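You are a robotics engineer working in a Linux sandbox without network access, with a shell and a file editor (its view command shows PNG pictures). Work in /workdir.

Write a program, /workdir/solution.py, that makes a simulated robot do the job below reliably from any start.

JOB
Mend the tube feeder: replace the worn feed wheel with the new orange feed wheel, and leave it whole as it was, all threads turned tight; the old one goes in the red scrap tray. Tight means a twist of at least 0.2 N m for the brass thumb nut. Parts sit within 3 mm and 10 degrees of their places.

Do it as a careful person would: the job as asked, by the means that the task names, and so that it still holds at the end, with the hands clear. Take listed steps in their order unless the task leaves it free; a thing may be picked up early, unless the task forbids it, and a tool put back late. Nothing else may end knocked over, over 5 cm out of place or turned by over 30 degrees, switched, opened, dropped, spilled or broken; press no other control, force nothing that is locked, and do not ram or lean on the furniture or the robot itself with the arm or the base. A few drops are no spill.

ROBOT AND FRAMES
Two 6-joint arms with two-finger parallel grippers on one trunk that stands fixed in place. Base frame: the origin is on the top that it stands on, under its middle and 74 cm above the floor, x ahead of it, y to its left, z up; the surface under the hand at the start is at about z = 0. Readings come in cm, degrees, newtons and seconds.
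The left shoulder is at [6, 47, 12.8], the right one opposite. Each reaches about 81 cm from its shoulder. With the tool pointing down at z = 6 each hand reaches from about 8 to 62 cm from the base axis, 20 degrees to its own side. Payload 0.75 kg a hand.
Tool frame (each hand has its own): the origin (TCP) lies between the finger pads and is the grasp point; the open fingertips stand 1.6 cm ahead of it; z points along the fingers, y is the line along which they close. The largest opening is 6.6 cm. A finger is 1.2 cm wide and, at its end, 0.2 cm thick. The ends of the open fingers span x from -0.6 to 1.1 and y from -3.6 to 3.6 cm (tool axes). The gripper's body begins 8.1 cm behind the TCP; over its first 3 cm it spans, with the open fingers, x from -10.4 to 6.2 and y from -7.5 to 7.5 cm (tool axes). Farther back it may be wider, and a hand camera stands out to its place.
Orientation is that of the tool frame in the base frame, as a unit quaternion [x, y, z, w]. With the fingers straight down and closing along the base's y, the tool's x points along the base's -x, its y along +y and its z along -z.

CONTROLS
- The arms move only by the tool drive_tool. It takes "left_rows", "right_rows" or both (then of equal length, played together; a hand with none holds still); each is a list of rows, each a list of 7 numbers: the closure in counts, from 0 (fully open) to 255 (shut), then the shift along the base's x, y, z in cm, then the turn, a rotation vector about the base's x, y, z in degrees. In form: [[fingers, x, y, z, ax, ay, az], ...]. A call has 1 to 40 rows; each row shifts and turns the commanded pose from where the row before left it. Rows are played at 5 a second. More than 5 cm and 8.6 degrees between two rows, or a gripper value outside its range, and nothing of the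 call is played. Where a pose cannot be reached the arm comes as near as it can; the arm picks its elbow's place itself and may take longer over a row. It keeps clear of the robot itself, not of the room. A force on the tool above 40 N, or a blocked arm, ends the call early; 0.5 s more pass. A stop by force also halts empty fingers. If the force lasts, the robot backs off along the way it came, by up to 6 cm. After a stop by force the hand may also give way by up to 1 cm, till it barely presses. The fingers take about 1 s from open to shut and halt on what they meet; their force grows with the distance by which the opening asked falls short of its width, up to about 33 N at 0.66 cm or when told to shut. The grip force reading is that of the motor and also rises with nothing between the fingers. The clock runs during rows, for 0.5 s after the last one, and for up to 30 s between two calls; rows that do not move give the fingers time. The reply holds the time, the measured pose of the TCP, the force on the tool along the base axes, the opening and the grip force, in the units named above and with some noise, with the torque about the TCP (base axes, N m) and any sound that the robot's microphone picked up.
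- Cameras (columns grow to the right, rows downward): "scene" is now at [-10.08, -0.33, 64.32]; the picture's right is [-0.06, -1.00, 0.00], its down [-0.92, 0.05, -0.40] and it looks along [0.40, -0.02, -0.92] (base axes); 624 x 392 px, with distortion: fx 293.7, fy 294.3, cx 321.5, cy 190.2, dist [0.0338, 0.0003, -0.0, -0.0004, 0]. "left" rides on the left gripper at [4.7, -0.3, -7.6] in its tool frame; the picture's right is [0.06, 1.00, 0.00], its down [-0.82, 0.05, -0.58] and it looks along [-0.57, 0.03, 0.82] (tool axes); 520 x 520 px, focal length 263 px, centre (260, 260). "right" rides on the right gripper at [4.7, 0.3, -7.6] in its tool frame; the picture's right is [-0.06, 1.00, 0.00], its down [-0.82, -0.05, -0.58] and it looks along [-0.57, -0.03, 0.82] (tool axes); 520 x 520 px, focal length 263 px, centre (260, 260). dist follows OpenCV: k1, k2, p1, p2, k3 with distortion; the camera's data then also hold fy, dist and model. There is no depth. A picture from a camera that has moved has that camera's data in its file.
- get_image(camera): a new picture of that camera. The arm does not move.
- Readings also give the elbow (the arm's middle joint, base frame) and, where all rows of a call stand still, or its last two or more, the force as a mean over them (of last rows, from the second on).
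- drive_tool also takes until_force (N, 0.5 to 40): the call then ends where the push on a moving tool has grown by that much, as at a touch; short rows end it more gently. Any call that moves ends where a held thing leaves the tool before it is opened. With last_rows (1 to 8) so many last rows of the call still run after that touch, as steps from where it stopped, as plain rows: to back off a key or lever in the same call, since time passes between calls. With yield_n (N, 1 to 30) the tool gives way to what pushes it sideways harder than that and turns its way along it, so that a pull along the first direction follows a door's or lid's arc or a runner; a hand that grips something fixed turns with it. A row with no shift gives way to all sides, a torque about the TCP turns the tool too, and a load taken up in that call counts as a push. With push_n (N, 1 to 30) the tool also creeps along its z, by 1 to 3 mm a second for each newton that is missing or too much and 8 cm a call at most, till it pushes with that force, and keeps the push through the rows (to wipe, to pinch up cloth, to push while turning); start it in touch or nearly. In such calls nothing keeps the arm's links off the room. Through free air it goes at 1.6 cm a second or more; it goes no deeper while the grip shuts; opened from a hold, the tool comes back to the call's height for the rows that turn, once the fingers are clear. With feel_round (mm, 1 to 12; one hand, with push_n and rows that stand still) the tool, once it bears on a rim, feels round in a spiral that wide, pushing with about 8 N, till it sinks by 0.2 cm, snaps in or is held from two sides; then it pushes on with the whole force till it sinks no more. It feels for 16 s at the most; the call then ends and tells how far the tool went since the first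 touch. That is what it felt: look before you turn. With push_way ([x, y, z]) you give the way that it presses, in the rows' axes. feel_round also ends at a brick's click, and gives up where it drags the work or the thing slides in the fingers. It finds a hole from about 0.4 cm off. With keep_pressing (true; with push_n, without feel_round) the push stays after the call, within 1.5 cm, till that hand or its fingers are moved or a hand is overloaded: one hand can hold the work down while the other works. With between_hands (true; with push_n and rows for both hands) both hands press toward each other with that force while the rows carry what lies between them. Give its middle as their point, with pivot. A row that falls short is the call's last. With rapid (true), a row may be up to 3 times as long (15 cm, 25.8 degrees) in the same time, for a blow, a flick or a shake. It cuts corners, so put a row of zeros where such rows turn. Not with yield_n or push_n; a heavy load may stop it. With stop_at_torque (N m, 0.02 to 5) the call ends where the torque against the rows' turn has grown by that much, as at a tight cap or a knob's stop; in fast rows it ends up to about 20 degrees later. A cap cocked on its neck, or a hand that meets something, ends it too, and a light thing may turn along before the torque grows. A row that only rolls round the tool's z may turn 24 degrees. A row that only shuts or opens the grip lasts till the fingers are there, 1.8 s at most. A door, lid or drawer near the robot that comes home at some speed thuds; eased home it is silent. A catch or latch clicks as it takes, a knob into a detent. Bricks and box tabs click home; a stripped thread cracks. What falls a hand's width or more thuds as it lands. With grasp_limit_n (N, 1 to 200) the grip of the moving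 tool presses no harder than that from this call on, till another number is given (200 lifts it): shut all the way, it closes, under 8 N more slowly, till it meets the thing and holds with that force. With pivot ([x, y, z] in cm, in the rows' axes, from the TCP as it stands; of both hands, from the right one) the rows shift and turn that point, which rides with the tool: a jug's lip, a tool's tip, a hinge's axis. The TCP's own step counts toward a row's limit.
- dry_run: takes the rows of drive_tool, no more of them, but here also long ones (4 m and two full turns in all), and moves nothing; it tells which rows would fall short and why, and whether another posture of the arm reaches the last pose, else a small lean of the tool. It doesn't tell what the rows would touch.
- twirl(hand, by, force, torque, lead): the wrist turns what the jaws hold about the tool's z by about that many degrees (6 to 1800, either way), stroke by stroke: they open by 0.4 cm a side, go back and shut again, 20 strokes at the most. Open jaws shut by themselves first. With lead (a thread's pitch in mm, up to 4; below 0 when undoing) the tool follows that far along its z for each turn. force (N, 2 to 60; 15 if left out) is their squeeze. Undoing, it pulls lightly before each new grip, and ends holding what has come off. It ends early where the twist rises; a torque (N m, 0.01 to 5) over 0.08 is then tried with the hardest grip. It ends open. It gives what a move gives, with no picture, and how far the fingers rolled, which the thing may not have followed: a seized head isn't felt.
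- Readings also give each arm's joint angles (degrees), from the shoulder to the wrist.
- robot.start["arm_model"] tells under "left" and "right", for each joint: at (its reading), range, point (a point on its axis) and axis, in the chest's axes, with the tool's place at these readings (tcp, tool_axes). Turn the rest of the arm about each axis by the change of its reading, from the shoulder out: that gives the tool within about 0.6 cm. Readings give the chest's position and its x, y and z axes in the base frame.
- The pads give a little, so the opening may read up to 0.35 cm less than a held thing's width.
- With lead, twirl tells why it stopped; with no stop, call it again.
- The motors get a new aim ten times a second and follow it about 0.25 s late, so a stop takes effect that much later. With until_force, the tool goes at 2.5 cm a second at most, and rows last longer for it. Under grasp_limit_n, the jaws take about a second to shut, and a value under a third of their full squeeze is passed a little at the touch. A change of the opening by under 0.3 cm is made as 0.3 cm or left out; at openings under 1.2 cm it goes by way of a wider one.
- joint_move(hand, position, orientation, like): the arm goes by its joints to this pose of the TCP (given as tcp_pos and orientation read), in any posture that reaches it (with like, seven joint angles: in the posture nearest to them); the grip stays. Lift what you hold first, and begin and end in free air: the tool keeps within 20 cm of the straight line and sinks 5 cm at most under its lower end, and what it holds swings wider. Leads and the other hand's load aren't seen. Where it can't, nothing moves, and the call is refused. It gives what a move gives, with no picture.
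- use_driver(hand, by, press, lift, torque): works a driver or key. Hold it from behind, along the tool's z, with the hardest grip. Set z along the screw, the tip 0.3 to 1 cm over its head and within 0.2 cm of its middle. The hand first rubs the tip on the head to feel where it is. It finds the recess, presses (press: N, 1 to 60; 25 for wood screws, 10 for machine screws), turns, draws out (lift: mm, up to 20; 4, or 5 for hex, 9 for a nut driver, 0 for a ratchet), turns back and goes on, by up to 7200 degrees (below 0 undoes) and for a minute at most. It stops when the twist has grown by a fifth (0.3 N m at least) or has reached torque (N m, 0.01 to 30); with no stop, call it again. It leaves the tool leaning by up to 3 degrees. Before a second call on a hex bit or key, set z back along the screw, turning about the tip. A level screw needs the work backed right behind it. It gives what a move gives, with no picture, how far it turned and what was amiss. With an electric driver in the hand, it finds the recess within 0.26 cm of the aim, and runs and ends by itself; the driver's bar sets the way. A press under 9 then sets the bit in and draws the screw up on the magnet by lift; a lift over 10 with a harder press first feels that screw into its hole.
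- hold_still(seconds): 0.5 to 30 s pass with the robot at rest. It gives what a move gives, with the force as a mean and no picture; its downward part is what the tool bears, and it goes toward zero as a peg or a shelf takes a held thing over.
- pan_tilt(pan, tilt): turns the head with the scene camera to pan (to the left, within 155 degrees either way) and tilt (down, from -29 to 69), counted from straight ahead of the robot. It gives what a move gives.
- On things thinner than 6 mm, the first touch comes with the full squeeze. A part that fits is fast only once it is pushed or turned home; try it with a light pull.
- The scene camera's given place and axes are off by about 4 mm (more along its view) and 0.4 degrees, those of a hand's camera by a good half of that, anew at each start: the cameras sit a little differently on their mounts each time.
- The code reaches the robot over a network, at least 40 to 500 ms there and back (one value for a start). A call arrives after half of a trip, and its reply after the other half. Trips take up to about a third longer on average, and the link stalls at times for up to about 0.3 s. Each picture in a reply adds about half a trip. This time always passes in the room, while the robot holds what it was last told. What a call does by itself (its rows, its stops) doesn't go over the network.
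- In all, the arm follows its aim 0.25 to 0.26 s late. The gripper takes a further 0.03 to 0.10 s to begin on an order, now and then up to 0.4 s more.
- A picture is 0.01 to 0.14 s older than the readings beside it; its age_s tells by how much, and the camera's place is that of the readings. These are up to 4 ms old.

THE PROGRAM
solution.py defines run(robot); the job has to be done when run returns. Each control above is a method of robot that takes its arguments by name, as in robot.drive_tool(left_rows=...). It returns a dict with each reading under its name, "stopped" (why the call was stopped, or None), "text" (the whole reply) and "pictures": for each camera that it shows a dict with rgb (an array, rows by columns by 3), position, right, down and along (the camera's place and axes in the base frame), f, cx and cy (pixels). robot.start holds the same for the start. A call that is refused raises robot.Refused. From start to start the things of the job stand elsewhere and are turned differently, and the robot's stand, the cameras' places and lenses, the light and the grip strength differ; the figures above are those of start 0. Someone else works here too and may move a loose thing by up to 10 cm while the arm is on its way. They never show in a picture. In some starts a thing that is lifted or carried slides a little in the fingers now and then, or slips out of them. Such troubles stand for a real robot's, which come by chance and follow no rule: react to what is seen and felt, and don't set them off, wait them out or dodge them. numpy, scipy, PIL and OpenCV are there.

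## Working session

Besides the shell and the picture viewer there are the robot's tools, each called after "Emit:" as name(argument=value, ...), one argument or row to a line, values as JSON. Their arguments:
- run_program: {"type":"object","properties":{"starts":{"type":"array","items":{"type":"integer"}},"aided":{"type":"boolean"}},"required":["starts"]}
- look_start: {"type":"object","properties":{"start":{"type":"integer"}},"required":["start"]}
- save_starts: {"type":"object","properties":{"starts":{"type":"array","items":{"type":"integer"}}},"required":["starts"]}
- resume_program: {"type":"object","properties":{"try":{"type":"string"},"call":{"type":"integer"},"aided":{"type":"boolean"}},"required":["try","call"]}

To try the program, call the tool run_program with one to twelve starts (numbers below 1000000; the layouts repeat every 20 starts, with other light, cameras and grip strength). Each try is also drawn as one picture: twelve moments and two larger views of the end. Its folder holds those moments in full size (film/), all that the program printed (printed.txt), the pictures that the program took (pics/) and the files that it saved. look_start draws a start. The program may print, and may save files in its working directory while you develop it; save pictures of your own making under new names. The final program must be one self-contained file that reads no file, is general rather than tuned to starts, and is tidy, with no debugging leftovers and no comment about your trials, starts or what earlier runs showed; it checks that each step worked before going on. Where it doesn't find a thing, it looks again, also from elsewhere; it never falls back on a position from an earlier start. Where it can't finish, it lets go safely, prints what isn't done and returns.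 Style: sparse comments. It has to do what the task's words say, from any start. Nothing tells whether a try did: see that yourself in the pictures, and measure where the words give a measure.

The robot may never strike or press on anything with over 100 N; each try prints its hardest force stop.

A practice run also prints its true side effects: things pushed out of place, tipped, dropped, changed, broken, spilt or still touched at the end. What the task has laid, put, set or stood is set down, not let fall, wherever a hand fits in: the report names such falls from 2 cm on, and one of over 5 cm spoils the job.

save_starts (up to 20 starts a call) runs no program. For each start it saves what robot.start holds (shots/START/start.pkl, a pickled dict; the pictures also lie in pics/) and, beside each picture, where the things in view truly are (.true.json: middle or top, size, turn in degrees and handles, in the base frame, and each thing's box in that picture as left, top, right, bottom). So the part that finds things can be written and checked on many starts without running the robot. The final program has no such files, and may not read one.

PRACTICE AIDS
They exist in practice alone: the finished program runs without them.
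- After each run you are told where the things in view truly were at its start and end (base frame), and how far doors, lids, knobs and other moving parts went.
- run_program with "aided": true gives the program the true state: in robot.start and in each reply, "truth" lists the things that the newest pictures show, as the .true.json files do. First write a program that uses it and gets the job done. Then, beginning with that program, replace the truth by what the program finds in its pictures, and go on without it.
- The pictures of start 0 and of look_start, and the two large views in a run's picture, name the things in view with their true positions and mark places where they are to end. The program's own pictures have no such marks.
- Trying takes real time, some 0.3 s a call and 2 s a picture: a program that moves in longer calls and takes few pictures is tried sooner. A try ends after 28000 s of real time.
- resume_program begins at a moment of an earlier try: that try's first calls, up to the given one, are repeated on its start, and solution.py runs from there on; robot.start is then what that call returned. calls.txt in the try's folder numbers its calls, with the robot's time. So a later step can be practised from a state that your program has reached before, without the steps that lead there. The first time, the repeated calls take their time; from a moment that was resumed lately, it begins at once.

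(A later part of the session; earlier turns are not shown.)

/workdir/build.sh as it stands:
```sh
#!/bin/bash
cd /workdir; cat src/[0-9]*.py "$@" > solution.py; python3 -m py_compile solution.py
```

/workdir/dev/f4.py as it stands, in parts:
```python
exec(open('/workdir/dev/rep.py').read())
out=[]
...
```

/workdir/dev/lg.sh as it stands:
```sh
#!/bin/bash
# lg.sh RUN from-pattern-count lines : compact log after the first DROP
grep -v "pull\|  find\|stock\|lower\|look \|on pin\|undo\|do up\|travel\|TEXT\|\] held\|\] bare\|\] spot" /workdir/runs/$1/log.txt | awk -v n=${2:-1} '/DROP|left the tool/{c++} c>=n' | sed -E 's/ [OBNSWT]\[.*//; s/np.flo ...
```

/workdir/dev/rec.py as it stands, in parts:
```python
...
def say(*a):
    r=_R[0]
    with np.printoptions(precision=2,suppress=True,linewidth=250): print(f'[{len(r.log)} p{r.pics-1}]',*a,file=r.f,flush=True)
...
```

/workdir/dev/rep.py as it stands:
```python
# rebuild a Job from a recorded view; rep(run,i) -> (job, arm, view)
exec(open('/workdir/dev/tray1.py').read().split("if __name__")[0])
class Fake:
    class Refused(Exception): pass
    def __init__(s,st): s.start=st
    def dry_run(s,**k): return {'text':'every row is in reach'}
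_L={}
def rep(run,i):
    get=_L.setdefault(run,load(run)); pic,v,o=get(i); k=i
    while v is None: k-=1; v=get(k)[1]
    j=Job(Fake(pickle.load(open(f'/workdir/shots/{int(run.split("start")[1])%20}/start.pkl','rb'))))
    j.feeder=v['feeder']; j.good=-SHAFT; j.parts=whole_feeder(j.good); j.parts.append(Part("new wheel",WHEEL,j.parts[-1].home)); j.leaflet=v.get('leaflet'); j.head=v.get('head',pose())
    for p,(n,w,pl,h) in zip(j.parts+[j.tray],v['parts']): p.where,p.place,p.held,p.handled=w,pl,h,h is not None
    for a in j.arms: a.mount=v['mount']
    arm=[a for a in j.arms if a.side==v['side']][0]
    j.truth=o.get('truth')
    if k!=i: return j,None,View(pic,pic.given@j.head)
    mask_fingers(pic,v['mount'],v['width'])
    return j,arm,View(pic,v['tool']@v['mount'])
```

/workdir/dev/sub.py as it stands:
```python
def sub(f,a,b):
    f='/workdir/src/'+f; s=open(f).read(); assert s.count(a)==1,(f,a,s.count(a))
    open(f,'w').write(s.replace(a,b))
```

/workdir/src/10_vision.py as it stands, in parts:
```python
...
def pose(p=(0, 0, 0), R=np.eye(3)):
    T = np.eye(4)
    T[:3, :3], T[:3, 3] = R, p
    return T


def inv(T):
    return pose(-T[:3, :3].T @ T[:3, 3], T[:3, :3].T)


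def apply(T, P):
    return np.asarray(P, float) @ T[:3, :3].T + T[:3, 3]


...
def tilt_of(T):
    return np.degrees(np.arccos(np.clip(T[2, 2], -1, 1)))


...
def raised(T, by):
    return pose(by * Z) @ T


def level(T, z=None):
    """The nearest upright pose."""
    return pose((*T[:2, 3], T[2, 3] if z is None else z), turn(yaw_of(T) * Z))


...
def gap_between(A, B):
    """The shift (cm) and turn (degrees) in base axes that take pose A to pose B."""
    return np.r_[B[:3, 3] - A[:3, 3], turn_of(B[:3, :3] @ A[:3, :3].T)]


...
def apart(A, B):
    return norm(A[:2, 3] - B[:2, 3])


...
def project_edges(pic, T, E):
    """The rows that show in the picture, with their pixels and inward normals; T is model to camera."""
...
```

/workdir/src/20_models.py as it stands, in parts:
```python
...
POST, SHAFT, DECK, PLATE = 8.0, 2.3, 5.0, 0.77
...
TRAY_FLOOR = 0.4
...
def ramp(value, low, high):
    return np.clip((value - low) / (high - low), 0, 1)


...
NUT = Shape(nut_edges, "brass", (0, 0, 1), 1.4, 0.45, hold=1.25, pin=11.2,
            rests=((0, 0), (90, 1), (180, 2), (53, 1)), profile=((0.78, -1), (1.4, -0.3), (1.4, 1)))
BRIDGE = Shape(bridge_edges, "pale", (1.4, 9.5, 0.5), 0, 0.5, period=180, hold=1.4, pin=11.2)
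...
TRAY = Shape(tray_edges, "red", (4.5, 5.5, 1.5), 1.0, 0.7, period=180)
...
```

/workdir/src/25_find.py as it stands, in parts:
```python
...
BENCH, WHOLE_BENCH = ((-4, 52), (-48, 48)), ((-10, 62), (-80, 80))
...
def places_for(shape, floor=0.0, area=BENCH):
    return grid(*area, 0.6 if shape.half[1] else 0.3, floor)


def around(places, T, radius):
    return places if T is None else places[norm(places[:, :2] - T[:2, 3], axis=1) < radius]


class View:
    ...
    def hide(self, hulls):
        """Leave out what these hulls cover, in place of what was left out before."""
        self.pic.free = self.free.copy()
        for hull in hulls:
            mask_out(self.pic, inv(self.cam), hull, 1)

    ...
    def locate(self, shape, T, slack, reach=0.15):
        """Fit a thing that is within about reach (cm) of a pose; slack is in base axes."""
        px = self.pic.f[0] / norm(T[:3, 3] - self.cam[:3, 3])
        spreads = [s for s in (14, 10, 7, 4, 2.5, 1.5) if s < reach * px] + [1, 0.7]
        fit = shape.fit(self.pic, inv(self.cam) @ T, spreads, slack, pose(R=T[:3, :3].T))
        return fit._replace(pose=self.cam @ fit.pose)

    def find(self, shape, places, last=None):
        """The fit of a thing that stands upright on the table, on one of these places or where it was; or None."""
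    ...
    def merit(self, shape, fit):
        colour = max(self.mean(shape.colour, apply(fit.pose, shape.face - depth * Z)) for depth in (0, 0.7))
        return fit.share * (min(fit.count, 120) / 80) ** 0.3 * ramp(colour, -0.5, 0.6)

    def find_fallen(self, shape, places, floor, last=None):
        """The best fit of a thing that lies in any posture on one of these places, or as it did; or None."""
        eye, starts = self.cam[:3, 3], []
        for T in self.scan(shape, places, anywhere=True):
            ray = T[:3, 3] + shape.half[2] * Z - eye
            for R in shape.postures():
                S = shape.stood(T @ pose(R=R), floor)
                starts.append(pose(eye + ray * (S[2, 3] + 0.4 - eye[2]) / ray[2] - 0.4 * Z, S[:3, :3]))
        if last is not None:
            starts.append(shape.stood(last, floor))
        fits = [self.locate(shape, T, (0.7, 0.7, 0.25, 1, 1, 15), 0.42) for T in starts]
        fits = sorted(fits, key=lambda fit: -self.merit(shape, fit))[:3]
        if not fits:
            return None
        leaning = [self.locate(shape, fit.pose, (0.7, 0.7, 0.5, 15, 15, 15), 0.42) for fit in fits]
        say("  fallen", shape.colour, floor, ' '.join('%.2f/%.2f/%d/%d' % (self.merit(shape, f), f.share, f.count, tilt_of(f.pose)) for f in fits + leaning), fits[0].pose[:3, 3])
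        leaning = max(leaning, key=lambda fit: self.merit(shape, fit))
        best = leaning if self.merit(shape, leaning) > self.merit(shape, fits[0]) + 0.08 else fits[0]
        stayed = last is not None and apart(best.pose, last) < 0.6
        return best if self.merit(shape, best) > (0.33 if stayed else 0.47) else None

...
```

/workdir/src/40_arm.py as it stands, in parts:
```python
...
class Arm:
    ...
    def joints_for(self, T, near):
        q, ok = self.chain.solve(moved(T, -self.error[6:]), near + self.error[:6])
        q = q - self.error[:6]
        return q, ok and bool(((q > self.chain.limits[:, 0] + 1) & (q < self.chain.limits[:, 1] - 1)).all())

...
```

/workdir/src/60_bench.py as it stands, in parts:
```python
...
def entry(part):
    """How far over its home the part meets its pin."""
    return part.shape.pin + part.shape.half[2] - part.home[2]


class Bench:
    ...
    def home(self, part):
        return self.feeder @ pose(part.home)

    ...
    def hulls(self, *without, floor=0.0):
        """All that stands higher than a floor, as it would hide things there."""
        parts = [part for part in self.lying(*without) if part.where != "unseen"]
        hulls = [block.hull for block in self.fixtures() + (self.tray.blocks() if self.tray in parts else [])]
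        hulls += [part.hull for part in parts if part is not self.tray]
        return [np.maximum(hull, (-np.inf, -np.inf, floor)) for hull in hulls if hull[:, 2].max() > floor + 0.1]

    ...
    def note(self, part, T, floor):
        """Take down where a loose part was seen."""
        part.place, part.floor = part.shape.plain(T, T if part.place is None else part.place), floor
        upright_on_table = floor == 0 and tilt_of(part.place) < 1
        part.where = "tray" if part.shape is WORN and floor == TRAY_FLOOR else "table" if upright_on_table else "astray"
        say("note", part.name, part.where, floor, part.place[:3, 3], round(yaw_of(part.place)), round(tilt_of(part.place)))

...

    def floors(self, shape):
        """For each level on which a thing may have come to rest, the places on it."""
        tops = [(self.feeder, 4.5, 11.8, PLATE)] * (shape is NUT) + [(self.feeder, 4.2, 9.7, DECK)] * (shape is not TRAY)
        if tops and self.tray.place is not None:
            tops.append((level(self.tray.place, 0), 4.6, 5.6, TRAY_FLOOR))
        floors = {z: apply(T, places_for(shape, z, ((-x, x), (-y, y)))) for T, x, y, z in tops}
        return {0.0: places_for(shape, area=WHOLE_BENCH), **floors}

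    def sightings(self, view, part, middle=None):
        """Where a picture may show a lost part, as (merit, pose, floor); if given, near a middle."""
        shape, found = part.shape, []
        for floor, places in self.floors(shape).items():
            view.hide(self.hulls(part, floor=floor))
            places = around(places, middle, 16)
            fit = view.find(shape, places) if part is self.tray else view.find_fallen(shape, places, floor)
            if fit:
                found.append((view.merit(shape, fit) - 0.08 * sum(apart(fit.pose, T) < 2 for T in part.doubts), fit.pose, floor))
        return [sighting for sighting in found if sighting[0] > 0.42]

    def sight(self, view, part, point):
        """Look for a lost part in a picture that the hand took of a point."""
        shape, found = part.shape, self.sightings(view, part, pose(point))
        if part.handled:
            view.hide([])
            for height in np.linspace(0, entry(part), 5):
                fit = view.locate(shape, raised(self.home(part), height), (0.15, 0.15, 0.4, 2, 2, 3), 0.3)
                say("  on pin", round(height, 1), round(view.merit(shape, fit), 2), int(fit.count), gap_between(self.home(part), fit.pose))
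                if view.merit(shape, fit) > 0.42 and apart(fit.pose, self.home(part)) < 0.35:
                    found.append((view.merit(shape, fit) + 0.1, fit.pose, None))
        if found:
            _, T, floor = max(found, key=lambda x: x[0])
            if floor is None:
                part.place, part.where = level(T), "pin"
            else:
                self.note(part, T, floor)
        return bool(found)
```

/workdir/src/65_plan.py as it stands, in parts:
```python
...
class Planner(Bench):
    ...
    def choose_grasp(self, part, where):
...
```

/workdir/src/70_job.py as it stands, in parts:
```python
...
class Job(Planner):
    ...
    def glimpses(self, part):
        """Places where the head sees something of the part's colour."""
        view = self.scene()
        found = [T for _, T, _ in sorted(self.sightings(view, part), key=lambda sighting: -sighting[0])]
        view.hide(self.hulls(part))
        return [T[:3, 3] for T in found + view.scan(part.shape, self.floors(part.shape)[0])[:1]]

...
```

Emit:
run_program(
  starts=[20,21,29,35,36,37,38,39],
  aided=true,
)

```text
start 20: the program ran to its end; ended at 1412 s after 777 calls; force stops 0; side effects: none; picture: runs/018_start20/film.png
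truly, at the start (base frame, cm): orange feed wheel middle [9.6, -1.2, 1.0], turned -19.0 degrees; orange feed wheel middle [18.0, 2.7, 6.6], turned -90.0 degrees; bearing bridge middle [18.0, 5.0, 9.8], turned -90.0 degrees; brass thumb nut middle [18.0, 13.0, 11.3], turned -90.0 degrees; brass thumb nut middle [18.0, -3.0, 11.3], turned -90.0 degrees; worn feed wheel middle [18.0, 7.3, 6.6], turned -90.0 degrees; scrap top [20.0, -22.0, 0.4], turned -90.0 degrees; leaflet middle [41.6, 17.4, 13.3], turned -75.0 degrees; red scrap tray middle [20.0, -22.0, 1.5], turned -90.0 degrees
truly, at the end (base frame, cm): orange feed wheel middle [18.0, 7.3, 6.6], turned -92.0 degrees; orange feed wheel middle [18.0, 2.7, 6.6], turned -90.0 degrees; bearing bridge middle [18.0, 5.0, 9.8], turned -90.0 degrees; brass thumb nut middle [1.8, 58.9, 1.4], turned -48.0 degrees; brass thumb nut middle [18.0, -3.0, 11.3], turned 110.0 degrees; worn feed wheel middle [20.1, -21.8, 1.4], turned -120.0 degrees; scrap top [20.0, -22.0, 0.4], turned -90.0 degrees; red scrap tray middle [20.0, -22.0, 1.5], turned -90.0 degrees; leaflet middle [42.1, 17.6, 13.3], turned -75.0 degrees
Trying the left thumb nut again: test drop
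HOPELESS the left thumb nut is nowhere to be seen
Trying the right thumb nut again: test drop
Trying the worn wheel again: test drop
Trying the spacer again: the spacer isn't where it was seen
Trying the right thumb nut again: test drop
The feeder is mended.

start 21: the program ran to its end; ended at 1419 s after 1016 calls; force stops 0; side effects: none; picture: runs/018_start21/film.png
truly, at the start (base frame, cm): orange feed wheel middle [16.0, 2.3, 1.0], turned -108.0 degrees; orange feed wheel middle [33.0, -12.3, 6.6], turned -90.0 degrees; bearing bridge middle [33.0, -10.0, 9.8], turned -90.0 degrees; brass thumb nut middle [33.0, -2.0, 11.3], turned -90.0 degrees; brass thumb nut middle [33.0, -18.0, 11.3], turned -90.0 degrees; worn feed wheel middle [33.0, -7.7, 6.6], turned -90.0 degrees; scrap top [35.0, -37.0, 0.4], turned -90.0 degrees; red scrap tray middle [35.0, -37.0, 1.5], turned -90.0 degrees; leaflet middle [53.5, -9.2, 13.3], turned -88.0 degrees
truly, at the end (base frame, cm): orange feed wheel middle [33.0, -7.7, 6.6], turned -90.0 degrees; black spacer middle [33.0, -7.7, 8.4], turned -91.0 degrees; orange feed wheel middle [33.0, -12.3, 6.6], turned -90.0 degrees; black spacer middle [33.0, -12.3, 8.4], turned -90.0 degrees; bearing bridge middle [33.0, -10.0, 9.8], turned -90.0 degrees; brass thumb nut middle [33.0, -2.0, 11.3], turned 21.0 degrees; brass thumb nut middle [33.0, -18.0, 11.3], turned -115.0 degrees; worn feed wheel middle [35.1, -37.0, 1.4], turned 180.0 degrees; scrap top [35.0, -37.0, 0.4], turned -90.0 degrees; red scrap tray middle [35.0, -37.0, 1.5], turned -90.0 degrees
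Trying the left thumb nut again: test drop
Trying the right thumb nut again: test drop
Trying the right thumb nut again: test drop
Trying the bridge again: test drop
Trying the worn wheel again: test drop
Trying the worn wheel again: test drop
Trying the new wheel again: test drop
Trying the new wheel again: test drop
Trying the spacer again: test drop
Trying the spacer again: test drop
Trying the bridge again: test drop
The feeder is mended.

start 29: the program ran to its end; ended at 1154 s after 745 calls; force stops 0; side effects: none; picture: runs/018_start29/film.png
truly, at the start (base frame, cm): orange feed wheel middle [22.0, 29.0, 1.0], turned -60.0 degrees; orange feed wheel middle [23.0, 2.7, 6.6], turned -90.0 degrees; bearing bridge middle [23.0, 5.0, 9.8], turned -90.0 degrees; brass thumb nut middle [23.0, 13.0, 11.3], turned -90.0 degrees; brass thumb nut middle [23.0, -3.0, 11.3], turned -90.0 degrees; worn feed wheel middle [23.0, 7.3, 6.6], turned -90.0 degrees; scrap top [25.0, -22.0, 0.4], turned -90.0 degrees; leaflet middle [52.8, -5.6, 13.3], turned -86.0 degrees; red scrap tray middle [25.0, -22.0, 1.5], turned -90.0 degrees
truly, at the end (base frame, cm): orange feed wheel middle [23.0, 7.3, 6.6], turned -90.0 degrees; orange feed wheel middle [23.0, 2.7, 6.6], turned -90.0 degrees; bearing bridge middle [23.0, 5.0, 9.8], turned -90.0 degrees; brass thumb nut middle [23.0, 13.0, 11.3], turned -152.0 degrees; brass thumb nut middle [23.0, -3.0, 11.3], turned 65.0 degrees; worn feed wheel middle [25.1, -21.9, 1.4], turned -119.0 degrees; scrap top [25.0, -22.0, 0.4], turned -90.0 degrees; red scrap tray middle [25.0, -22.0, 1.5], turned -90.0 degrees
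Trying the left thumb nut again: test drop
Trying the left thumb nut again: test drop
Trying the spacer again: test drop
Trying the right thumb nut again: test drop
The feeder is mended.

start 35: the program ran to its end; ended at 1094 s after 784 calls; force stops 0; side effects: fd nut b on the floor; picture: runs/018_start35/film.png
truly, at the start (base frame, cm): orange feed wheel middle [35.6, 7.9, 1.0], turned -176.0 degrees; orange feed wheel middle [23.0, 2.7, 6.6], turned -90.0 degrees; bearing bridge middle [23.0, 5.0, 9.8], turned -90.0 degrees; brass thumb nut middle [23.0, 13.0, 11.3], turned -90.0 degrees; brass thumb nut middle [23.0, -3.0, 11.3], turned -90.0 degrees; worn feed wheel middle [23.0, 7.3, 6.6], turned -90.0 degrees; scrap top [25.0, -22.0, 0.4], turned -90.0 degrees; leaflet middle [52.3, 4.2, 13.3], turned -82.0 degrees; red scrap tray middle [25.0, -22.0, 1.5], turned -90.0 degrees
truly, at the end (base frame, cm): orange feed wheel middle [23.0, 7.3, 6.6], turned -149.0 degrees; orange feed wheel middle [23.0, 2.7, 6.6], turned -90.0 degrees; bearing bridge middle [23.0, 4.9, 9.8], turned -90.0 degrees; brass thumb nut middle [23.1, 9.1, 11.3], turned -137.0 degrees; worn feed wheel middle [25.2, -21.8, 1.4], turned -134.0 degrees; scrap top [25.0, -22.0, 0.4], turned -90.0 degrees; red scrap tray middle [25.0, -22.0, 1.5], turned -90.0 degrees
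Trying the left thumb nut again: test drop
Trying the left thumb nut again: no hand gets at the left thumb nut
Trying the left thumb nut again: no hand gets at the left thumb nut
HOPELESS the left thumb nut is nowhere to be seen
Trying the right thumb nut again: test drop
HOPELESS the right thumb nut is nowhere to be seen
The feeder is mended.

start 36: the program ran to its end; ended at 610 s after 376 calls; force stops 0; side effects: none; picture: runs/018_start36/film.png
truly, at the start (base frame, cm): orange feed wheel middle [35.8, 23.8, 1.0], turned -43.0 degrees; orange feed wheel middle [23.0, -2.3, 6.6], turned -90.0 degrees; bearing bridge middle [23.0, 0.0, 9.8], turned -90.0 degrees; brass thumb nut middle [23.0, 8.0, 11.3], turned -90.0 degrees; brass thumb nut middle [23.0, -8.0, 11.3], turned -90.0 degrees; worn feed wheel middle [23.0, 2.3, 6.6], turned -90.0 degrees; scrap top [25.0, -27.0, 0.4], turned -90.0 degrees; leaflet middle [46.3, -10.7, 13.3], turned -83.0 degrees; red scrap tray middle [25.0, -27.0, 1.5], turned -90.0 degrees
truly, at the end (base frame, cm): orange feed wheel middle [35.8, 23.8, 1.0], turned -43.0 degrees; orange feed wheel middle [23.0, -2.3, 6.6], turned -90.0 degrees; bearing bridge middle [23.0, 0.0, 9.8], turned -90.0 degrees; brass thumb nut middle [24.2, 20.2, 1.0], turned -4.0 degrees; brass thumb nut middle [6.4, -17.7, 1.0], turned -104.0 degrees; worn feed wheel middle [23.0, 2.3, 6.6], turned -90.0 degrees; scrap top [25.0, -27.0, 0.4], turned -90.0 degrees; red scrap tray middle [25.0, -27.0, 1.5], turned -90.0 degrees; leaflet middle [46.3, -10.7, 13.3], turned -83.0 degrees
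Trying the right thumb nut again: test drop
Trying the bridge again: test drop
Trying the spacer again: the left camera doesn't show the feeder clearly
Trying the spacer again: the left camera doesn't show the feeder clearly
Trying the spacer again: the left camera doesn't show the feeder clearly
Trying the spacer again: the left camera doesn't show the feeder clearly
Trying the spacer again: the left camera doesn't show the feeder clearly
Trying the spacer again: the left camera doesn't show the feeder clearly
Trying the spacer again: the left camera doesn't show the feeder clearly
Trying the spacer again: the left camera doesn't show the feeder clearly
Trying the spacer again: the left camera doesn't show the feeder clearly
Trying the spacer again: the left camera doesn't show the feeder clearly
Trying the spacer again: the left camera doesn't show the feeder clearly
Trying the spacer again: the left camera doesn't show the feeder clearly
Trying the spacer again: the left camera doesn't show the feeder clearly
HOPELESS the spacer didn't get to its place
The feeder is mended.

start 37: the program ran to its end; ended at 1625 s after 1077 calls; force stops 0; side effects: none; picture: runs/018_start37/film.png
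truly, at the start (base frame, cm): orange feed wheel middle [20.0, 3.2, 1.0], turned 149.0 degrees; orange feed wheel middle [33.0, 2.7, 6.6], turned -90.0 degrees; bearing bridge middle [33.0, 5.0, 9.8], turned -90.0 degrees; brass thumb nut middle [33.0, 13.0, 11.3], turned -90.0 degrees; brass thumb nut middle [33.0, -3.0, 11.3], turned -90.0 degrees; worn feed wheel middle [33.0, 7.3, 6.6], turned -90.0 degrees; scrap top [35.0, -22.0, 0.4], turned -90.0 degrees; red scrap tray middle [35.0, -22.0, 1.5], turned -90.0 degrees; leaflet middle [58.3, 12.7, 13.3], turned -82.0 degrees
truly, at the end (base frame, cm): orange feed wheel middle [33.0, 7.3, 6.6], turned 150.0 degrees; orange feed wheel middle [33.0, 2.7, 6.6], turned -90.0 degrees; bearing bridge middle [33.0, 5.0, 9.8], turned -90.0 degrees; brass thumb nut middle [33.0, 13.0, 11.3], turned -83.0 degrees; brass thumb nut middle [33.0, -3.0, 11.3], turned 175.0 degrees; worn feed wheel middle [35.2, -21.8, 1.4], turned -135.0 degrees; scrap top [35.0, -22.0, 0.4], turned -90.0 degrees; red scrap tray middle [35.0, -22.0, 1.5], turned -90.0 degrees
Trying the left thumb nut again: test drop
Trying the left thumb nut again: test drop
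Trying the left thumb nut again: the left thumb nut isn't where it was seen
Trying the left thumb nut again: it slipped out of the fingers
Trying the right thumb nut again: it slipped out of the fingers
Trying the right thumb nut again: test drop
Trying the right thumb nut again: test drop
Trying the bridge again: test drop
Trying the spacer again: test drop
Trying the bridge again: test drop
The feeder is mended.

start 38: the program ran to its end; ended at 357 s after 202 calls; force stops 0; side effects: none; picture: runs/018_start38/film.png
truly, at the start (base frame, cm): orange feed wheel middle [22.8, 7.0, 1.0], turned 22.0 degrees; orange feed wheel middle [33.0, 7.7, 6.6], turned -90.0 degrees; bearing bridge middle [33.0, 10.0, 9.8], turned -90.0 degrees; brass thumb nut middle [33.0, 18.0, 11.3], turned -90.0 degrees; brass thumb nut middle [33.0, 2.0, 11.3], turned -90.0 degrees; worn feed wheel middle [33.0, 12.3, 6.6], turned -90.0 degrees; scrap top [35.0, -17.0, 0.4], turned -90.0 degrees; red scrap tray middle [35.0, -17.0, 1.5], turned -90.0 degrees; leaflet middle [64.2, 17.4, 13.3], turned -105.0 degrees
truly, at the end (base frame, cm): orange feed wheel middle [22.8, 7.0, 1.0], turned 22.0 degrees; orange feed wheel middle [33.0, 7.7, 6.6], turned -90.0 degrees; bearing bridge middle [33.0, 10.0, 9.8], turned -90.0 degrees; brass thumb nut middle [16.4, 26.2, 1.0], turned -72.0 degrees; brass thumb nut middle [24.5, 76.1, 0.9], turned -4.0 degrees; worn feed wheel middle [33.0, 12.3, 6.6], turned -90.0 degrees; scrap top [35.0, -17.0, 0.4], turned -90.0 degrees; red scrap tray middle [35.0, -17.0, 1.5], turned -90.0 degrees; stripper plate middle [21.0, 114.5, 2.2], turned -90.0 degrees
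ut again: test drop
Traceback (most recent call last):
  File "solution.py", line 1905, in run
    try: _run(robot)
         ~~~~^^^^^^^
  File "solution.py", line 1866, in run
    job.mend()
    ~~~~~~~~^^
  File "solution.py", line 1946, in mend
    self.bring(part, where)
    ~~~~~~~~~~^^^^^^^^^^^^^
  File "solution.py", line 1537, in bring
    self.next_move(part, where)
    ~~~~~~~~~~~~~~^^^^^^^^^^^^^
  File "solution.py", line 1559, in next_move
    self.search(thing)
    ~~~~~~~~~~~^^^^^^^
  File "solution.py", line 1619, in search
    if self.sight(self.look(arm)[0], part, point):
                  ~~~~~~~~~^^^^^
  File "solution.py", line 1901, in _look
    out=_spot(self,arm,wide); _R[0].__dict__.setdefault('views',{})[_R[0].pics-1]=dict(side=arm.side,mount=arm.mount,tool=arm.tool,width=arm.width,feeder=self.feeder,leaflet=self.leaflet,head=self.head,held=arm.part and arm.part.name,parts=[(p.name,p.where,p.place,p.held) for p in self.parts+[self.tray]])
  File "solution.py", line 1159, in look
    say("look", arm.side, sure, round(fit.share, 2), int(fit.count), gap, "at", seen[:3, 3] - self.feeder[:3, 3], round(arm.yaw), TRUTH())
                                                                                                                                  ~~~~~^^
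  File "solution.py", line 1896, in TRUTH
    return ' '.join('%s%s/%s/%s'%({'orange feed wheel':'O','worn feed wheel':'W','bearing bridge':'B','brass thumb nut':'N','black spacer':'S','red scrap tray':'T'}[t['name']],str(t['centre']).replace(' ',''),round(t['yaw']),t['tilt']) for t in _R[0].truth or [] if t['name'] not in ('leaflet','scrap'))
           ~~~~~~~~^^^^^^^^^^^^^^^^^^^^^^^^^^^^^^^^^^^^^^^^^^^^^^^^^^^^^^^^^^^^^^^^^^^^^^^^^^^^^^^^^^^^^^^^^^^^^^^^^^^^^^^^^^^^^^^^^^^^^^^^^^^^^^^^^^^^^^^^^^^^^^^^^^^^^^^^^^^^^^^^^^^^^^^^^^^^^^^^^^^^^^^^^^^^^^^^^^^^^^^^^^^^^^^^^^^^^^^^^^^^^^^^^^^^^^^^^^^^^^^^^^^^^^^^^^^^^^^^^^^^^^^^^^^^^^^^^^^^^^^^^^^^
  File "solution.py", line 1896, in <genexpr>
    return ' '.join('%s%s/%s/%s'%({'orange feed wheel':'O','worn feed wheel':'W','bearing bridge':'B','brass thumb nut':'N','black spacer':'S','red scrap tray':'T'}[t['name']],str(t['centre']).replace(' ',''),round(t['yaw']),t['tilt']) for t in _R[0].truth or [] if t['name'] not in ('leaflet','scrap'))
                                  ~~~~~~~~~~~~~~~~~~~~~~~~~~~~~~~~~~~~~~~~~~~~~~~~~~~~~~~~~~~~~~~~~~~~~~~~~~~~~~~~~~~~~~~~~~~~~~~~~~~~~~~~~~~~~~~~~~~~~~~~~~~~~~~~~~^^^^^^^^^^^
KeyError: 'stripper plate'

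start 39: the program ran to its end; ended at 1457 s after 815 calls; force stops 0; side effects: fd nut a on the floor; fd wheel worn was dropped, not set down; picture: runs/018_start39/film.png
truly, at the start (base frame, cm): orange feed wheel middle [14.0, -10.1, 1.0], turned -168.0 degrees; orange feed wheel middle [23.0, -7.3, 6.6], turned -90.0 degrees; bearing bridge middle [23.0, -5.0, 9.8], turned -90.0 degrees; brass thumb nut middle [23.0, 3.0, 11.3], turned -90.0 degrees; brass thumb nut middle [23.0, -13.0, 11.3], turned -90.0 degrees; worn feed wheel middle [23.0, -2.7, 6.6], turned -90.0 degrees; scrap top [25.0, -32.0, 0.4], turned -90.0 degrees; red scrap tray middle [25.0, -32.0, 1.5], turned -90.0 degrees; leaflet middle [56.2, -13.0, 13.3], turned -94.0 degrees
truly, at the end (base frame, cm): orange feed wheel middle [23.0, -2.7, 6.6], turned 88.0 degrees; orange feed wheel middle [23.0, -7.3, 6.6], turned -90.0 degrees; bearing bridge middle [23.0, -5.0, 9.8], turned -90.0 degrees; brass thumb nut middle [23.0, -13.0, 11.3], turned 171.0 degrees; worn feed wheel middle [25.0, -32.3, 1.4], turned -136.0 degrees; scrap top [25.0, -32.0, 0.4], turned -90.0 degrees; red scrap tray middle [25.0, -32.0, 1.5], turned -90.0 degrees
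Trying the right thumb nut again: test drop
Trying the bridge again: test drop
Trying the spacer again: test drop
Trying the spacer again: test drop
Trying the worn wheel again: test drop
Trying the spacer again: the spacer isn't where it was seen
Trying the bridge again: test drop
Trying the left thumb nut again: test drop
Trying the left thumb nut again: it slipped out of the fingers
HOPELESS the left thumb nut is nowhere to be seen
The feeder is mended.
```

```bash
cd /workdir && sed -i "s/'red scrap tray':'T'}\[t\['name'\]\]/'red scrap tray':'T'}.get(t['name'],'X')/" dev/rec.py; echo == 36; awk '/DROP bridge/{c=1} c' runs/018_start36/log.txt | grep -v "  find\|stock" | sed -E 's/ [OBNSWT]\[.*//; s/np.float64//g' | head -32 | cut -c1-170; echo == 37; grep -B8 -A3 "TROUBLE it slipped" runs/018_start37/log.txt | grep -v "  find\|stock\|pull"| sed -E 's/ [OBNSWT]\[.*//; s/np.float64//g' | cut -c1-200; echo == 39; grep -B8 "TROUBLE it slipped" runs/018_start39/log.txt | grep -v "  find\|stock\|pull"| sed -E 's/ [OBNSWT]\[.*//; s/np.float64//g' | cut -c1-200
```

```text
== 36
[246 p43] DROP bridge at [22.67 -0.13 12.55] feeder [22.72 -0.18]
[247 p43] TROUBLE test drop
[247 p43] ==== bring bridge hand -> table robot 410s real 497s
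[249 p43] travel right [ 20. -35.  26.] 0 via None 26.0
[252 p45]   fallen pale 0.0 0.59/0.69/47/0 0.44/0.50/49/0 0.36/0.57/43/0 0.40/0.97/56/3 0.44/0.51/48/1 0.38/0.59/44/3 [35.61 -0.53  0.54]
[252 p45]   fallen pale 5.0 0.54/0.50/108/0 0.33/0.38/54/0 0.32/0.35/58/0 0.56/0.51/110/4 0.33/0.37/56/4 0.34/0.37/61/5 [19.48 -0.18  5.51]
[252 p45] search bridge [35.61 -0.53  0.54]
[255 p45] travel right [33.81 -3.65  9.54] 60 via None 27.0
[257 p46] look right True 0.95 69 [-0.08 -0.06  0.11 -0.44 -0.83  0.16] at [11.09 -3.86  9.11] 60
[257 p46]   fallen pale 0.0 0.90/0.91/75/0 0.17/0.24/27/0 0.07/0.12/18/0 0.92/0.93/75/3 0.18/0.25/29/1 0.36/0.38/90/27 [36.42 -1.32  0.5 ]
[257 p46]   fallen pale 5.0 0.09/0.16/13/0 0.05/0.19/14/0 0.03/0.07/6/0 0.11/0.18/15/0 0.18/0.50/37/3 0.02/0.09/8/2 [25.46  1.87  5.51]
[257 p46]   on pin 0.0 0.0 0 [-0.  0. -0.  0. -0. -0.]
[257 p46]   on pin 0.5 0.0 0 [-0.    0.    0.47  0.   -0.   -0.  ]
[257 p46]   on pin 0.9 0.0 0 [-0.    0.    0.95  0.   -0.   -0.  ]
[257 p46]   on pin 1.4 0.0 0 [-0.    0.    1.42  0.   -0.   -0.  ]
[257 p46]   on pin 1.9 0.0 0 [-0.   0.   1.9  0.  -0.  -0. ]
[257 p46] note bridge table 0.0 [36.42 -1.32  0.5 ] 7 0
[257 p46] ==== bring spacer feeder -> table robot 425s real 512s
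[258 p46] travel right [ 20. -35.  26.] 0 via None 26.0
[261 p47] grasp spacer left 1.6 yaw -70 lean 0 tool lean 0
[263 p47] travel left [22.81  1.88 13.3 ] -70 via None 26.1
[265 p48] look left False 0.33 90 [-0.46 -0.2  -0.31  0.12 -3.74  0.3 ] at [-0.59  1.93 11.82] -70
[266 p49] look left False 0.41 95 [ 0.05 -0.17 -0.1  -0.04  0.15  0.24] at [-0.07  1.97 12.02] -70
[266 p49] TROUBLE the left camera doesn't show the feeder clearly
[266 p49] ==== bring spacer feeder -> table robot 439s real 527s
[267 p49] travel left [20. 35. 26.] 0 via None 26.0
[270 p50] grasp spacer left 1.6 yaw -70 lean 0 tool lean 0
[272 p50] travel left [22.81  1.88 13.3 ] -70 via None 26.2
[274 p51] look left False 0.43 98 [-0.   -0.16 -0.08  0.02 -0.16  0.22] at [ 0.08  2.23 11.94] -70
[275 p52] look left False 0.43 97 [-0.01 -0.15 -0.08  0.01 -0.17  0.22] at [ 0.08  2.24 11.93] -70
[275 p52] TROUBLE the left camera doesn't show the feeder clearly
[275 p52] ==== bring spacer feeder -> table robot 453s real 540s
== 37
[218 p44] note left thumb nut astray 0.0 [26.9  19.86  0.94] 165 180
[222 p45] look left True 0.78 207 [-0.03 -0.   -0.03  0.03 -0.03  0.04] at [-6.71 14.96  5.28] -34
[222 p45]   fallen brass 0.0 0.55/0.55/78/179 0.55/0.55/78/179 0.23/0.31/30/53 0.57/0.57/81/178 0.57/0.57/81/178 0.35/0.42/41/53 [26.9  19.86  0.97]
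[222 p45] note left thumb nut astray 0.0 [26.9  19.86  0.97] 165 180
[225 p46] look left True 0.64 129 [ 0.17  0.03 -0.2  -0.49 -0.68 -0.73] at [-6.54 15.02  2.32] -35
[225 p46]   fallen brass 0.0 0.45/0.52/47/179 0.18/0.26/22/89 0.18/0.28/18/0 0.54/0.61/54/176 0.20/0.28/24/89 0.24/0.34/23/10 [26.87 19.87  0.95]
[225 p46] note left thumb nut astray 0.0 [26.95 19.82  0.99] 165 180
[229 p46] drive_tool STOPPED stopped in row 8 (left hand): the held thing left the tool; the commanded pose is now the measured one
[229 p46] TROUBLE it slipped out of the fingers
[229 p46] ==== bring left thumb nut hand -> table robot 362s real 422s
[231 p46] travel left [20. 35. 26.] 0 via None 26.0
--
[369 p68] undo [ 0.06 -0.06  2.14] 2.66 -0.013018467081224954
[372 p69] held right thumb nut 0.78 54 [ 0.03 -0.01  1.48] change [ 0.03 -0.01  0.23  0.32 -0.5  -0.  ] 2.66
[372 p69] look right True 0.86 235 [-0.19 -0.04 -0.   -0.27 -0.04  0.13] at [-0.26 -8.17 15.65] 208
[373 p69] lay spot right thumb nut 1.6 [22. -6.  1.] tilt 0 yaw 60 lean 1
[374 p69] travel right [22.02 -5.97  6.98] 60 via None 15.7
[375 p69] drive_tool STOPPED stopped in row 28 (right hand): the held thing left the tool; the commanded pose is now the measured one
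[375 p69] TROUBLE it slipped out of the fingers
[375 p69] ==== bring right thumb nut hand -> table robot 598s real 704s
[377 p69] travel right [ 20. -35.  26.] 0 via None 26.0
== 39
[640 p119] look left True 0.89 172 [ 0.05 -0.04 -0.02 -0.51  0.09  0.1 ] at [ 0.25  7.92 14.  ] 21
[643 p120] held left thumb nut 0.79 55 [ 0.01 -0.    1.13] change [-0.01  0.    0.01 -0.29 -0.17 -0.  ] 2.65
[643 p120] look left True 0.87 174 [ 0.05  0.06  0.01 -0.29  0.01  0.06] at [-0.02  7.99 14.11] 21
[644 p120] DROP left thumb nut at [22.96  2.47 12.79] feeder [22.89 -5.39]
[645 p120] TROUBLE test drop
[645 p120] ==== bring left thumb nut hand -> feeder robot 1144s real 1345s
[646 p120] travel left [20. 35. 26.] 0 via None 26.0
[647 p120] drive_tool STOPPED stopped in row 4 (left hand): the held thing left the tool; the commanded pose is now the measured one
[647 p120] TROUBLE it slipped out of the fingers
```

```bash
cd /workdir && for s in 20 39; do echo == $s; grep -B14 "TROUBLE the spacer isn" runs/018_start$s/log.txt | grep -v "stock\|pull\|lower"| sed -E 's/ O\[.* (S\[[^ ]*).*/ \1/; s/np.float64//g' | cut -c1-190; done; echo; dev/lg.sh 018_start35 1 16 170
```

```text
== 20
[553 p99]   find brass 0.0 0.58 22 [36.76 -2.97  1.06] 0.0
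[553 p99]   find brass 0.23 0.28 26 [35.05 -2.44  1.02] -0.0
[553 p99]   find brass 0.0 0.58 20 [36.88 -3.    0.98] 175.1
[553 p99]   find brass 0.0 0.58 22 [36.76 -2.97  1.06] 0.0
[553 p99]   find brass 0.23 0.28 26 [35.05 -2.44  1.02] -0.0
[553 p99]   find brass 0.0 0.58 20 [36.88 -3.    0.98] 175.1
[554 p99] grasp spacer left 1.6 yaw -55 lean 0 tool lean 0
[556 p99] travel left [22.02 23.67  6.4 ] -55 via None 26.1
[558 p100] look left False 0.98 33 [ 0.29 -0.28  0.17  2.26  1.51 -1.06] at [ 3.72 18.28  6.06] -55 S[18.0,2.7,8.4]/-90/0
[558 p100]   find black 0.0 0.0 0 [21.87 23.88  0.8 ] 15.0
[558 p100]   fallen black 0.0 0.00/0.00/0/0 0.00/0.00/0/0 [21.87 23.88  0.8 ]
[558 p100]   find black 0.0 0.0 0 [21.87 23.88  0.8 ] 15.0
[558 p100]   fallen black 0.0 0.00/0.00/0/0 0.00/0.00/0/0 [21.87 23.88  0.8 ]
[558 p100] TROUBLE the spacer isn't where it was seen S[18.0,2.7,8.4]/-90/0
== 39
[414 p74]   find black 0.99 0.63 62 [33.6   5.73  0.78] 0.0
[414 p74]   find black 1.0 0.62 61 [33.55  5.72  0.79] 0.2
[415 p74] grasp spacer left 3.1 yaw -70 lean 0 tool lean 0
[417 p74] travel left [33.68  5.5   6.4 ] -70 via None 26.6
[419 p75] look left True 0.99 67 [-0.02  0.11 -0.02 -0.43 -0.02  0.09] at [11.03 11.39  6.31] -69 S[23.0,-7.3,8.4]/-90/0
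[419 p75]   find black 0.0 0.0 0 [33.6   5.73  0.8 ] 0.2
[419 p75]   fallen black 0.0 0.00/0.00/0/0 0.00/0.00/0/0 [33.6   5.73  0.8 ]
[419 p75]   find black 0.86 0.17 9 [33.92 12.97  0.8 ] 0.0
[419 p75]   find black 0.54 0.16 15 [34.68 12.21  0.8 ] 0.0
[419 p75]   find black 0.14 0.04 3 [32.73 11.86  0.79] 0.0
[419 p75]   find black 0.0 0.0 0 [33.6   5.73  0.8 ] 0.2
[419 p75]   fallen black 0.0 0.21/0.37/11/89 0.15/0.26/13/89 0.15/0.28/10/90 0.21/0.37/11/88 0.18/0.30/14/78 0.16/0.28/10/89 [33.75 12.98  1.01]
[419 p75] TROUBLE the spacer isn't where it was seen S[23.0,-7.3,8.4]/-90/0

[85 p12] DROP left thumb nut at [23.79 12.95 14.06] feeder [23.79  4.6 ]
[86 p12] TROUBLE test drop
[86 p12] ==== bring left thumb nut hand -> table
[91 p14]   fallen brass 0.0 0.62/0.95/26/90 0.58/0.89/20/90 0.53/0.93/17/52 0.65/0.99/19/92 0.62/0.96/19/91 0.57/0.93/16/52 [30.   10.37  1.34]
[91 p14] search left thumb nut [30.   10.37  1.34]
[96 p15] search left thumb nut [23.84 13.    5.  ]
[101 p16]   fallen brass 5.0 0.35/0.59/14/53 0.32/0.58/10/53 0.29/0.62/13/53 0.55/0.86/18/61 0.56/0.87/18/63 0.50/0.81/16/58 [26.91  2.51  6.31]
[101 p16] note left thumb nut astray 5.0 [26.61  2.45  6.34] -28 63
[101 p16] TROUBLE no hand gets at the left thumb nut
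[101 p16] ==== bring left thumb nut lost -> table
[105 p18]   fallen brass 0.0 0.62/0.94/26/90 0.59/0.89/20/90 0.56/0.94/18/52 0.65/0.99/19/92 0.63/0.96/19/91 0.58/0.93/16/52 [30.   10.38  1.34]
[105 p18]   fallen brass 5.0 0.61/0.95/18/90 0.60/0.94/18/90 0.57/0.93/16/52 0.28/0.98/17/93 0.28/0.96/18/92 0.55/0.91/15/52 [26.8   9.47  6.34]
[105 p18] search left thumb nut [30.   10.38  1.34]
[110 p19] search left thumb nut [26.8   9.47  6.34]
[115 p20] search left thumb nut [26.61  2.45  5.  ]
[120 p21] search left thumb nut [26.78 -1.4   6.  ]
```

```bash
cd /workdir && python3 - <<'E'
exec(open('/workdir/dev/sub.py').read())
s=open('/workdir/src/60_bench.py').read()
i=s.index('    def floors(self, shape):')
s=s[:i]+'''    def floors(self, shape):
        """For each level on which a thing may have come to rest, the places on it."""
        tops = [] if shape is TRAY else [(self.feeder, 4.2, 9.7, DECK)]
        if tops and self.tray.place is not None:
            tops.append((level(self.tray.place, 0), 4.6, 5.6, TRAY_FLOOR))
        if shape is NUT:
            tops.append((self.feeder, 4.5, 11.8, PLATE))
            tops += [(self.feeder, 1.4, 9.5, 10.3) for part in self.parts if part.shape is BRIDGE and part.where == "feeder"]
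        floors = {z: apply(T, places_for(shape, z, ((-x, x), (-y, y)))) for T, x, y, z in tops}
        return {0.0: places_for(shape, area=WHOLE_BENCH), **floors}

    def sightings(self, view, part, middle=None):
        """Where a picture may show a lost part, as (merit, pose, floor), the best first; on its pin it has no floor."""
        shape, found = part.shape, []
        for floor, places in self.floors(shape).items():
            view.hide(self.hulls(part, floor=floor))
            places = around(places, middle, 16)
            fit = view.find(shape, places) if part is self.tray else view.find_fallen(shape, places, floor)
            if fit:
                found.append((view.merit(shape, fit) * ramp(view.shown(shape, fit), 0.1, 0.6), fit.pose, floor))
        view.hide([])
        for height in np.linspace(0, entry(part), 5) if part.handled else ():
            fit = view.locate(shape, raised(self.home(part), height), (0.15, 0.15, 0.4, 2, 2, 3), 0.3)
            say("  on pin", round(height, 1), round(view.merit(shape, fit), 2), int(fit.count), gap_between(self.home(part), fit.pose))
            if view.merit(shape, fit) > 0.42 and apart(fit.pose, self.home(part)) < 0.35:
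                found.append((view.merit(shape, fit) + 0.1, fit.pose, None))
        found = [(merit - 0.08 * sum(apart(T, other) < 2 for other in part.doubts), T, floor) for merit, T, floor in found]
        say("sightings", [(round(m, 2), floor) for m, T, floor in found])
        return sorted((sighting for sighting in found if sighting[0] > 0.42), key=lambda sighting: -sighting[0])

    def sight(self, view, part, point):
        """Look for a lost part in a picture that the hand took of a point."""
        for _, T, floor in self.sightings(view, part, pose(point)):
            if floor is None:
                part.place, part.where = level(T), "pin"
            else:
                self.note(part, T, floor)
            return True
        return False
'''
open('/workdir/src/60_bench.py','w').write(s)
sub('25_find.py','''    def find_fallen(''','''    def shown(self, shape, fit):
        """The share of a thing's edges that nothing hides."""
        T = inv(self.cam) @ fit.pose
        E = shape.edges(inv(T)[:3, 3])
        return len(project_edges(self.pic, T, E)[0]) / len(E)

    def find_fallen(''')
sub('70_job.py','''        found = [T for _, T, _ in sorted(self.sightings(view, part), key=lambda sighting: -sighting[0])]
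''','''        found = [T for _, T, _ in self.sightings(view, part)]
''')
E
cat > dev/f2.py <<'E'
exec(open('/workdir/dev/rep.py').read())
import time
for run,i,k,pt in (('018_start36',45,2,None),('018_start36',46,2,(35.6,-.5,.5)),('018_start35',14,0,None),('018_start35',16,0,(23.8,13,5)),('016_start28',119,2,None),('016_start28',120,2,(7,0,0))):
    j,arm,view=rep(run,i); part=j.parts[k]; part.where='lost'; part.handled=True; t=time.time(); VERB[0]=False
    print(run,i,[(round(m,2),T[:3,3],round(tilt_of(T)),f) for m,T,f in j.sightings(view,part,pt and pose(pt))])
j,arm,view=rep('018_start35',16); part=j.parts[0]; part.where='lost'; VERB[0]=True
for a in j.arms: a.q=a.joints_for(a.rest,a.q)[0]; a.aim=a.tool
j.sight(view,part,np.array((23.8,13,5))); j.choose_grasp(part,'table')
E
python3 dev/f2.py | grep -v "on pin"
```

```text
018_start36 45 [(np.float64(1.15), array([22.72, -0.19,  9.81]), 0, None), (np.float64(1.15), array([22.66, -0.19,  9.92]), 0, None), (np.float64(0.7), array([22.69, -0.21, 10.3 ]), 1, None), (np.float64(0.54), array([19.48, -0.18,  5.51]), 0, 5.0)]
018_start36 46 []
018_start35 14 [(np.float64(0.7), array([23.96,  8.74, 11.29]), 180, 10.3)]
018_start35 16 [(np.float64(0.67), array([24.  ,  8.63, 11.21]), 180, 10.3)]
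016_start28 119 [(np.float64(1.01), array([ 7.49, -0.44,  0.52]), 0, 0.0), (np.float64(0.69), array([17.85,  4.94,  9.94]), 1, None), (np.float64(0.67), array([17.91,  4.87,  9.76]), 0, None)]
016_start28 120 [(np.float64(0.96), array([ 7.43, -0.46,  0.61]), 0, 0.0)]
  fallen brass 5.0 0.35/0.59/14/53 0.32/0.58/10/53 0.29/0.62/13/53 0.55/0.86/18/61 0.56/0.87/18/63 0.50/0.81/16/58 [26.91  2.51  6.31]
  fallen brass 10.3 0.67/0.64/91/179 0.34/0.41/43/52 0.32/0.36/54/89 0.70/0.66/95/178 0.45/0.52/51/48 0.42/0.45/67/92 [24.    8.63 11.21]
sightings [(np.float64(0.14), 5.0), (np.float64(0.67), 10.3)]
note left thumb nut astray 10.3 [24.    8.63 11.21] 80 180
grasp left thumb nut right 46.6 yaw 90 lean 130 tool lean 50
```

```bash
cd /workdir && ./build.sh dev/rec.py && rm -rf src_v2 && cp -r src src_v2
```

```text
(no output)
```

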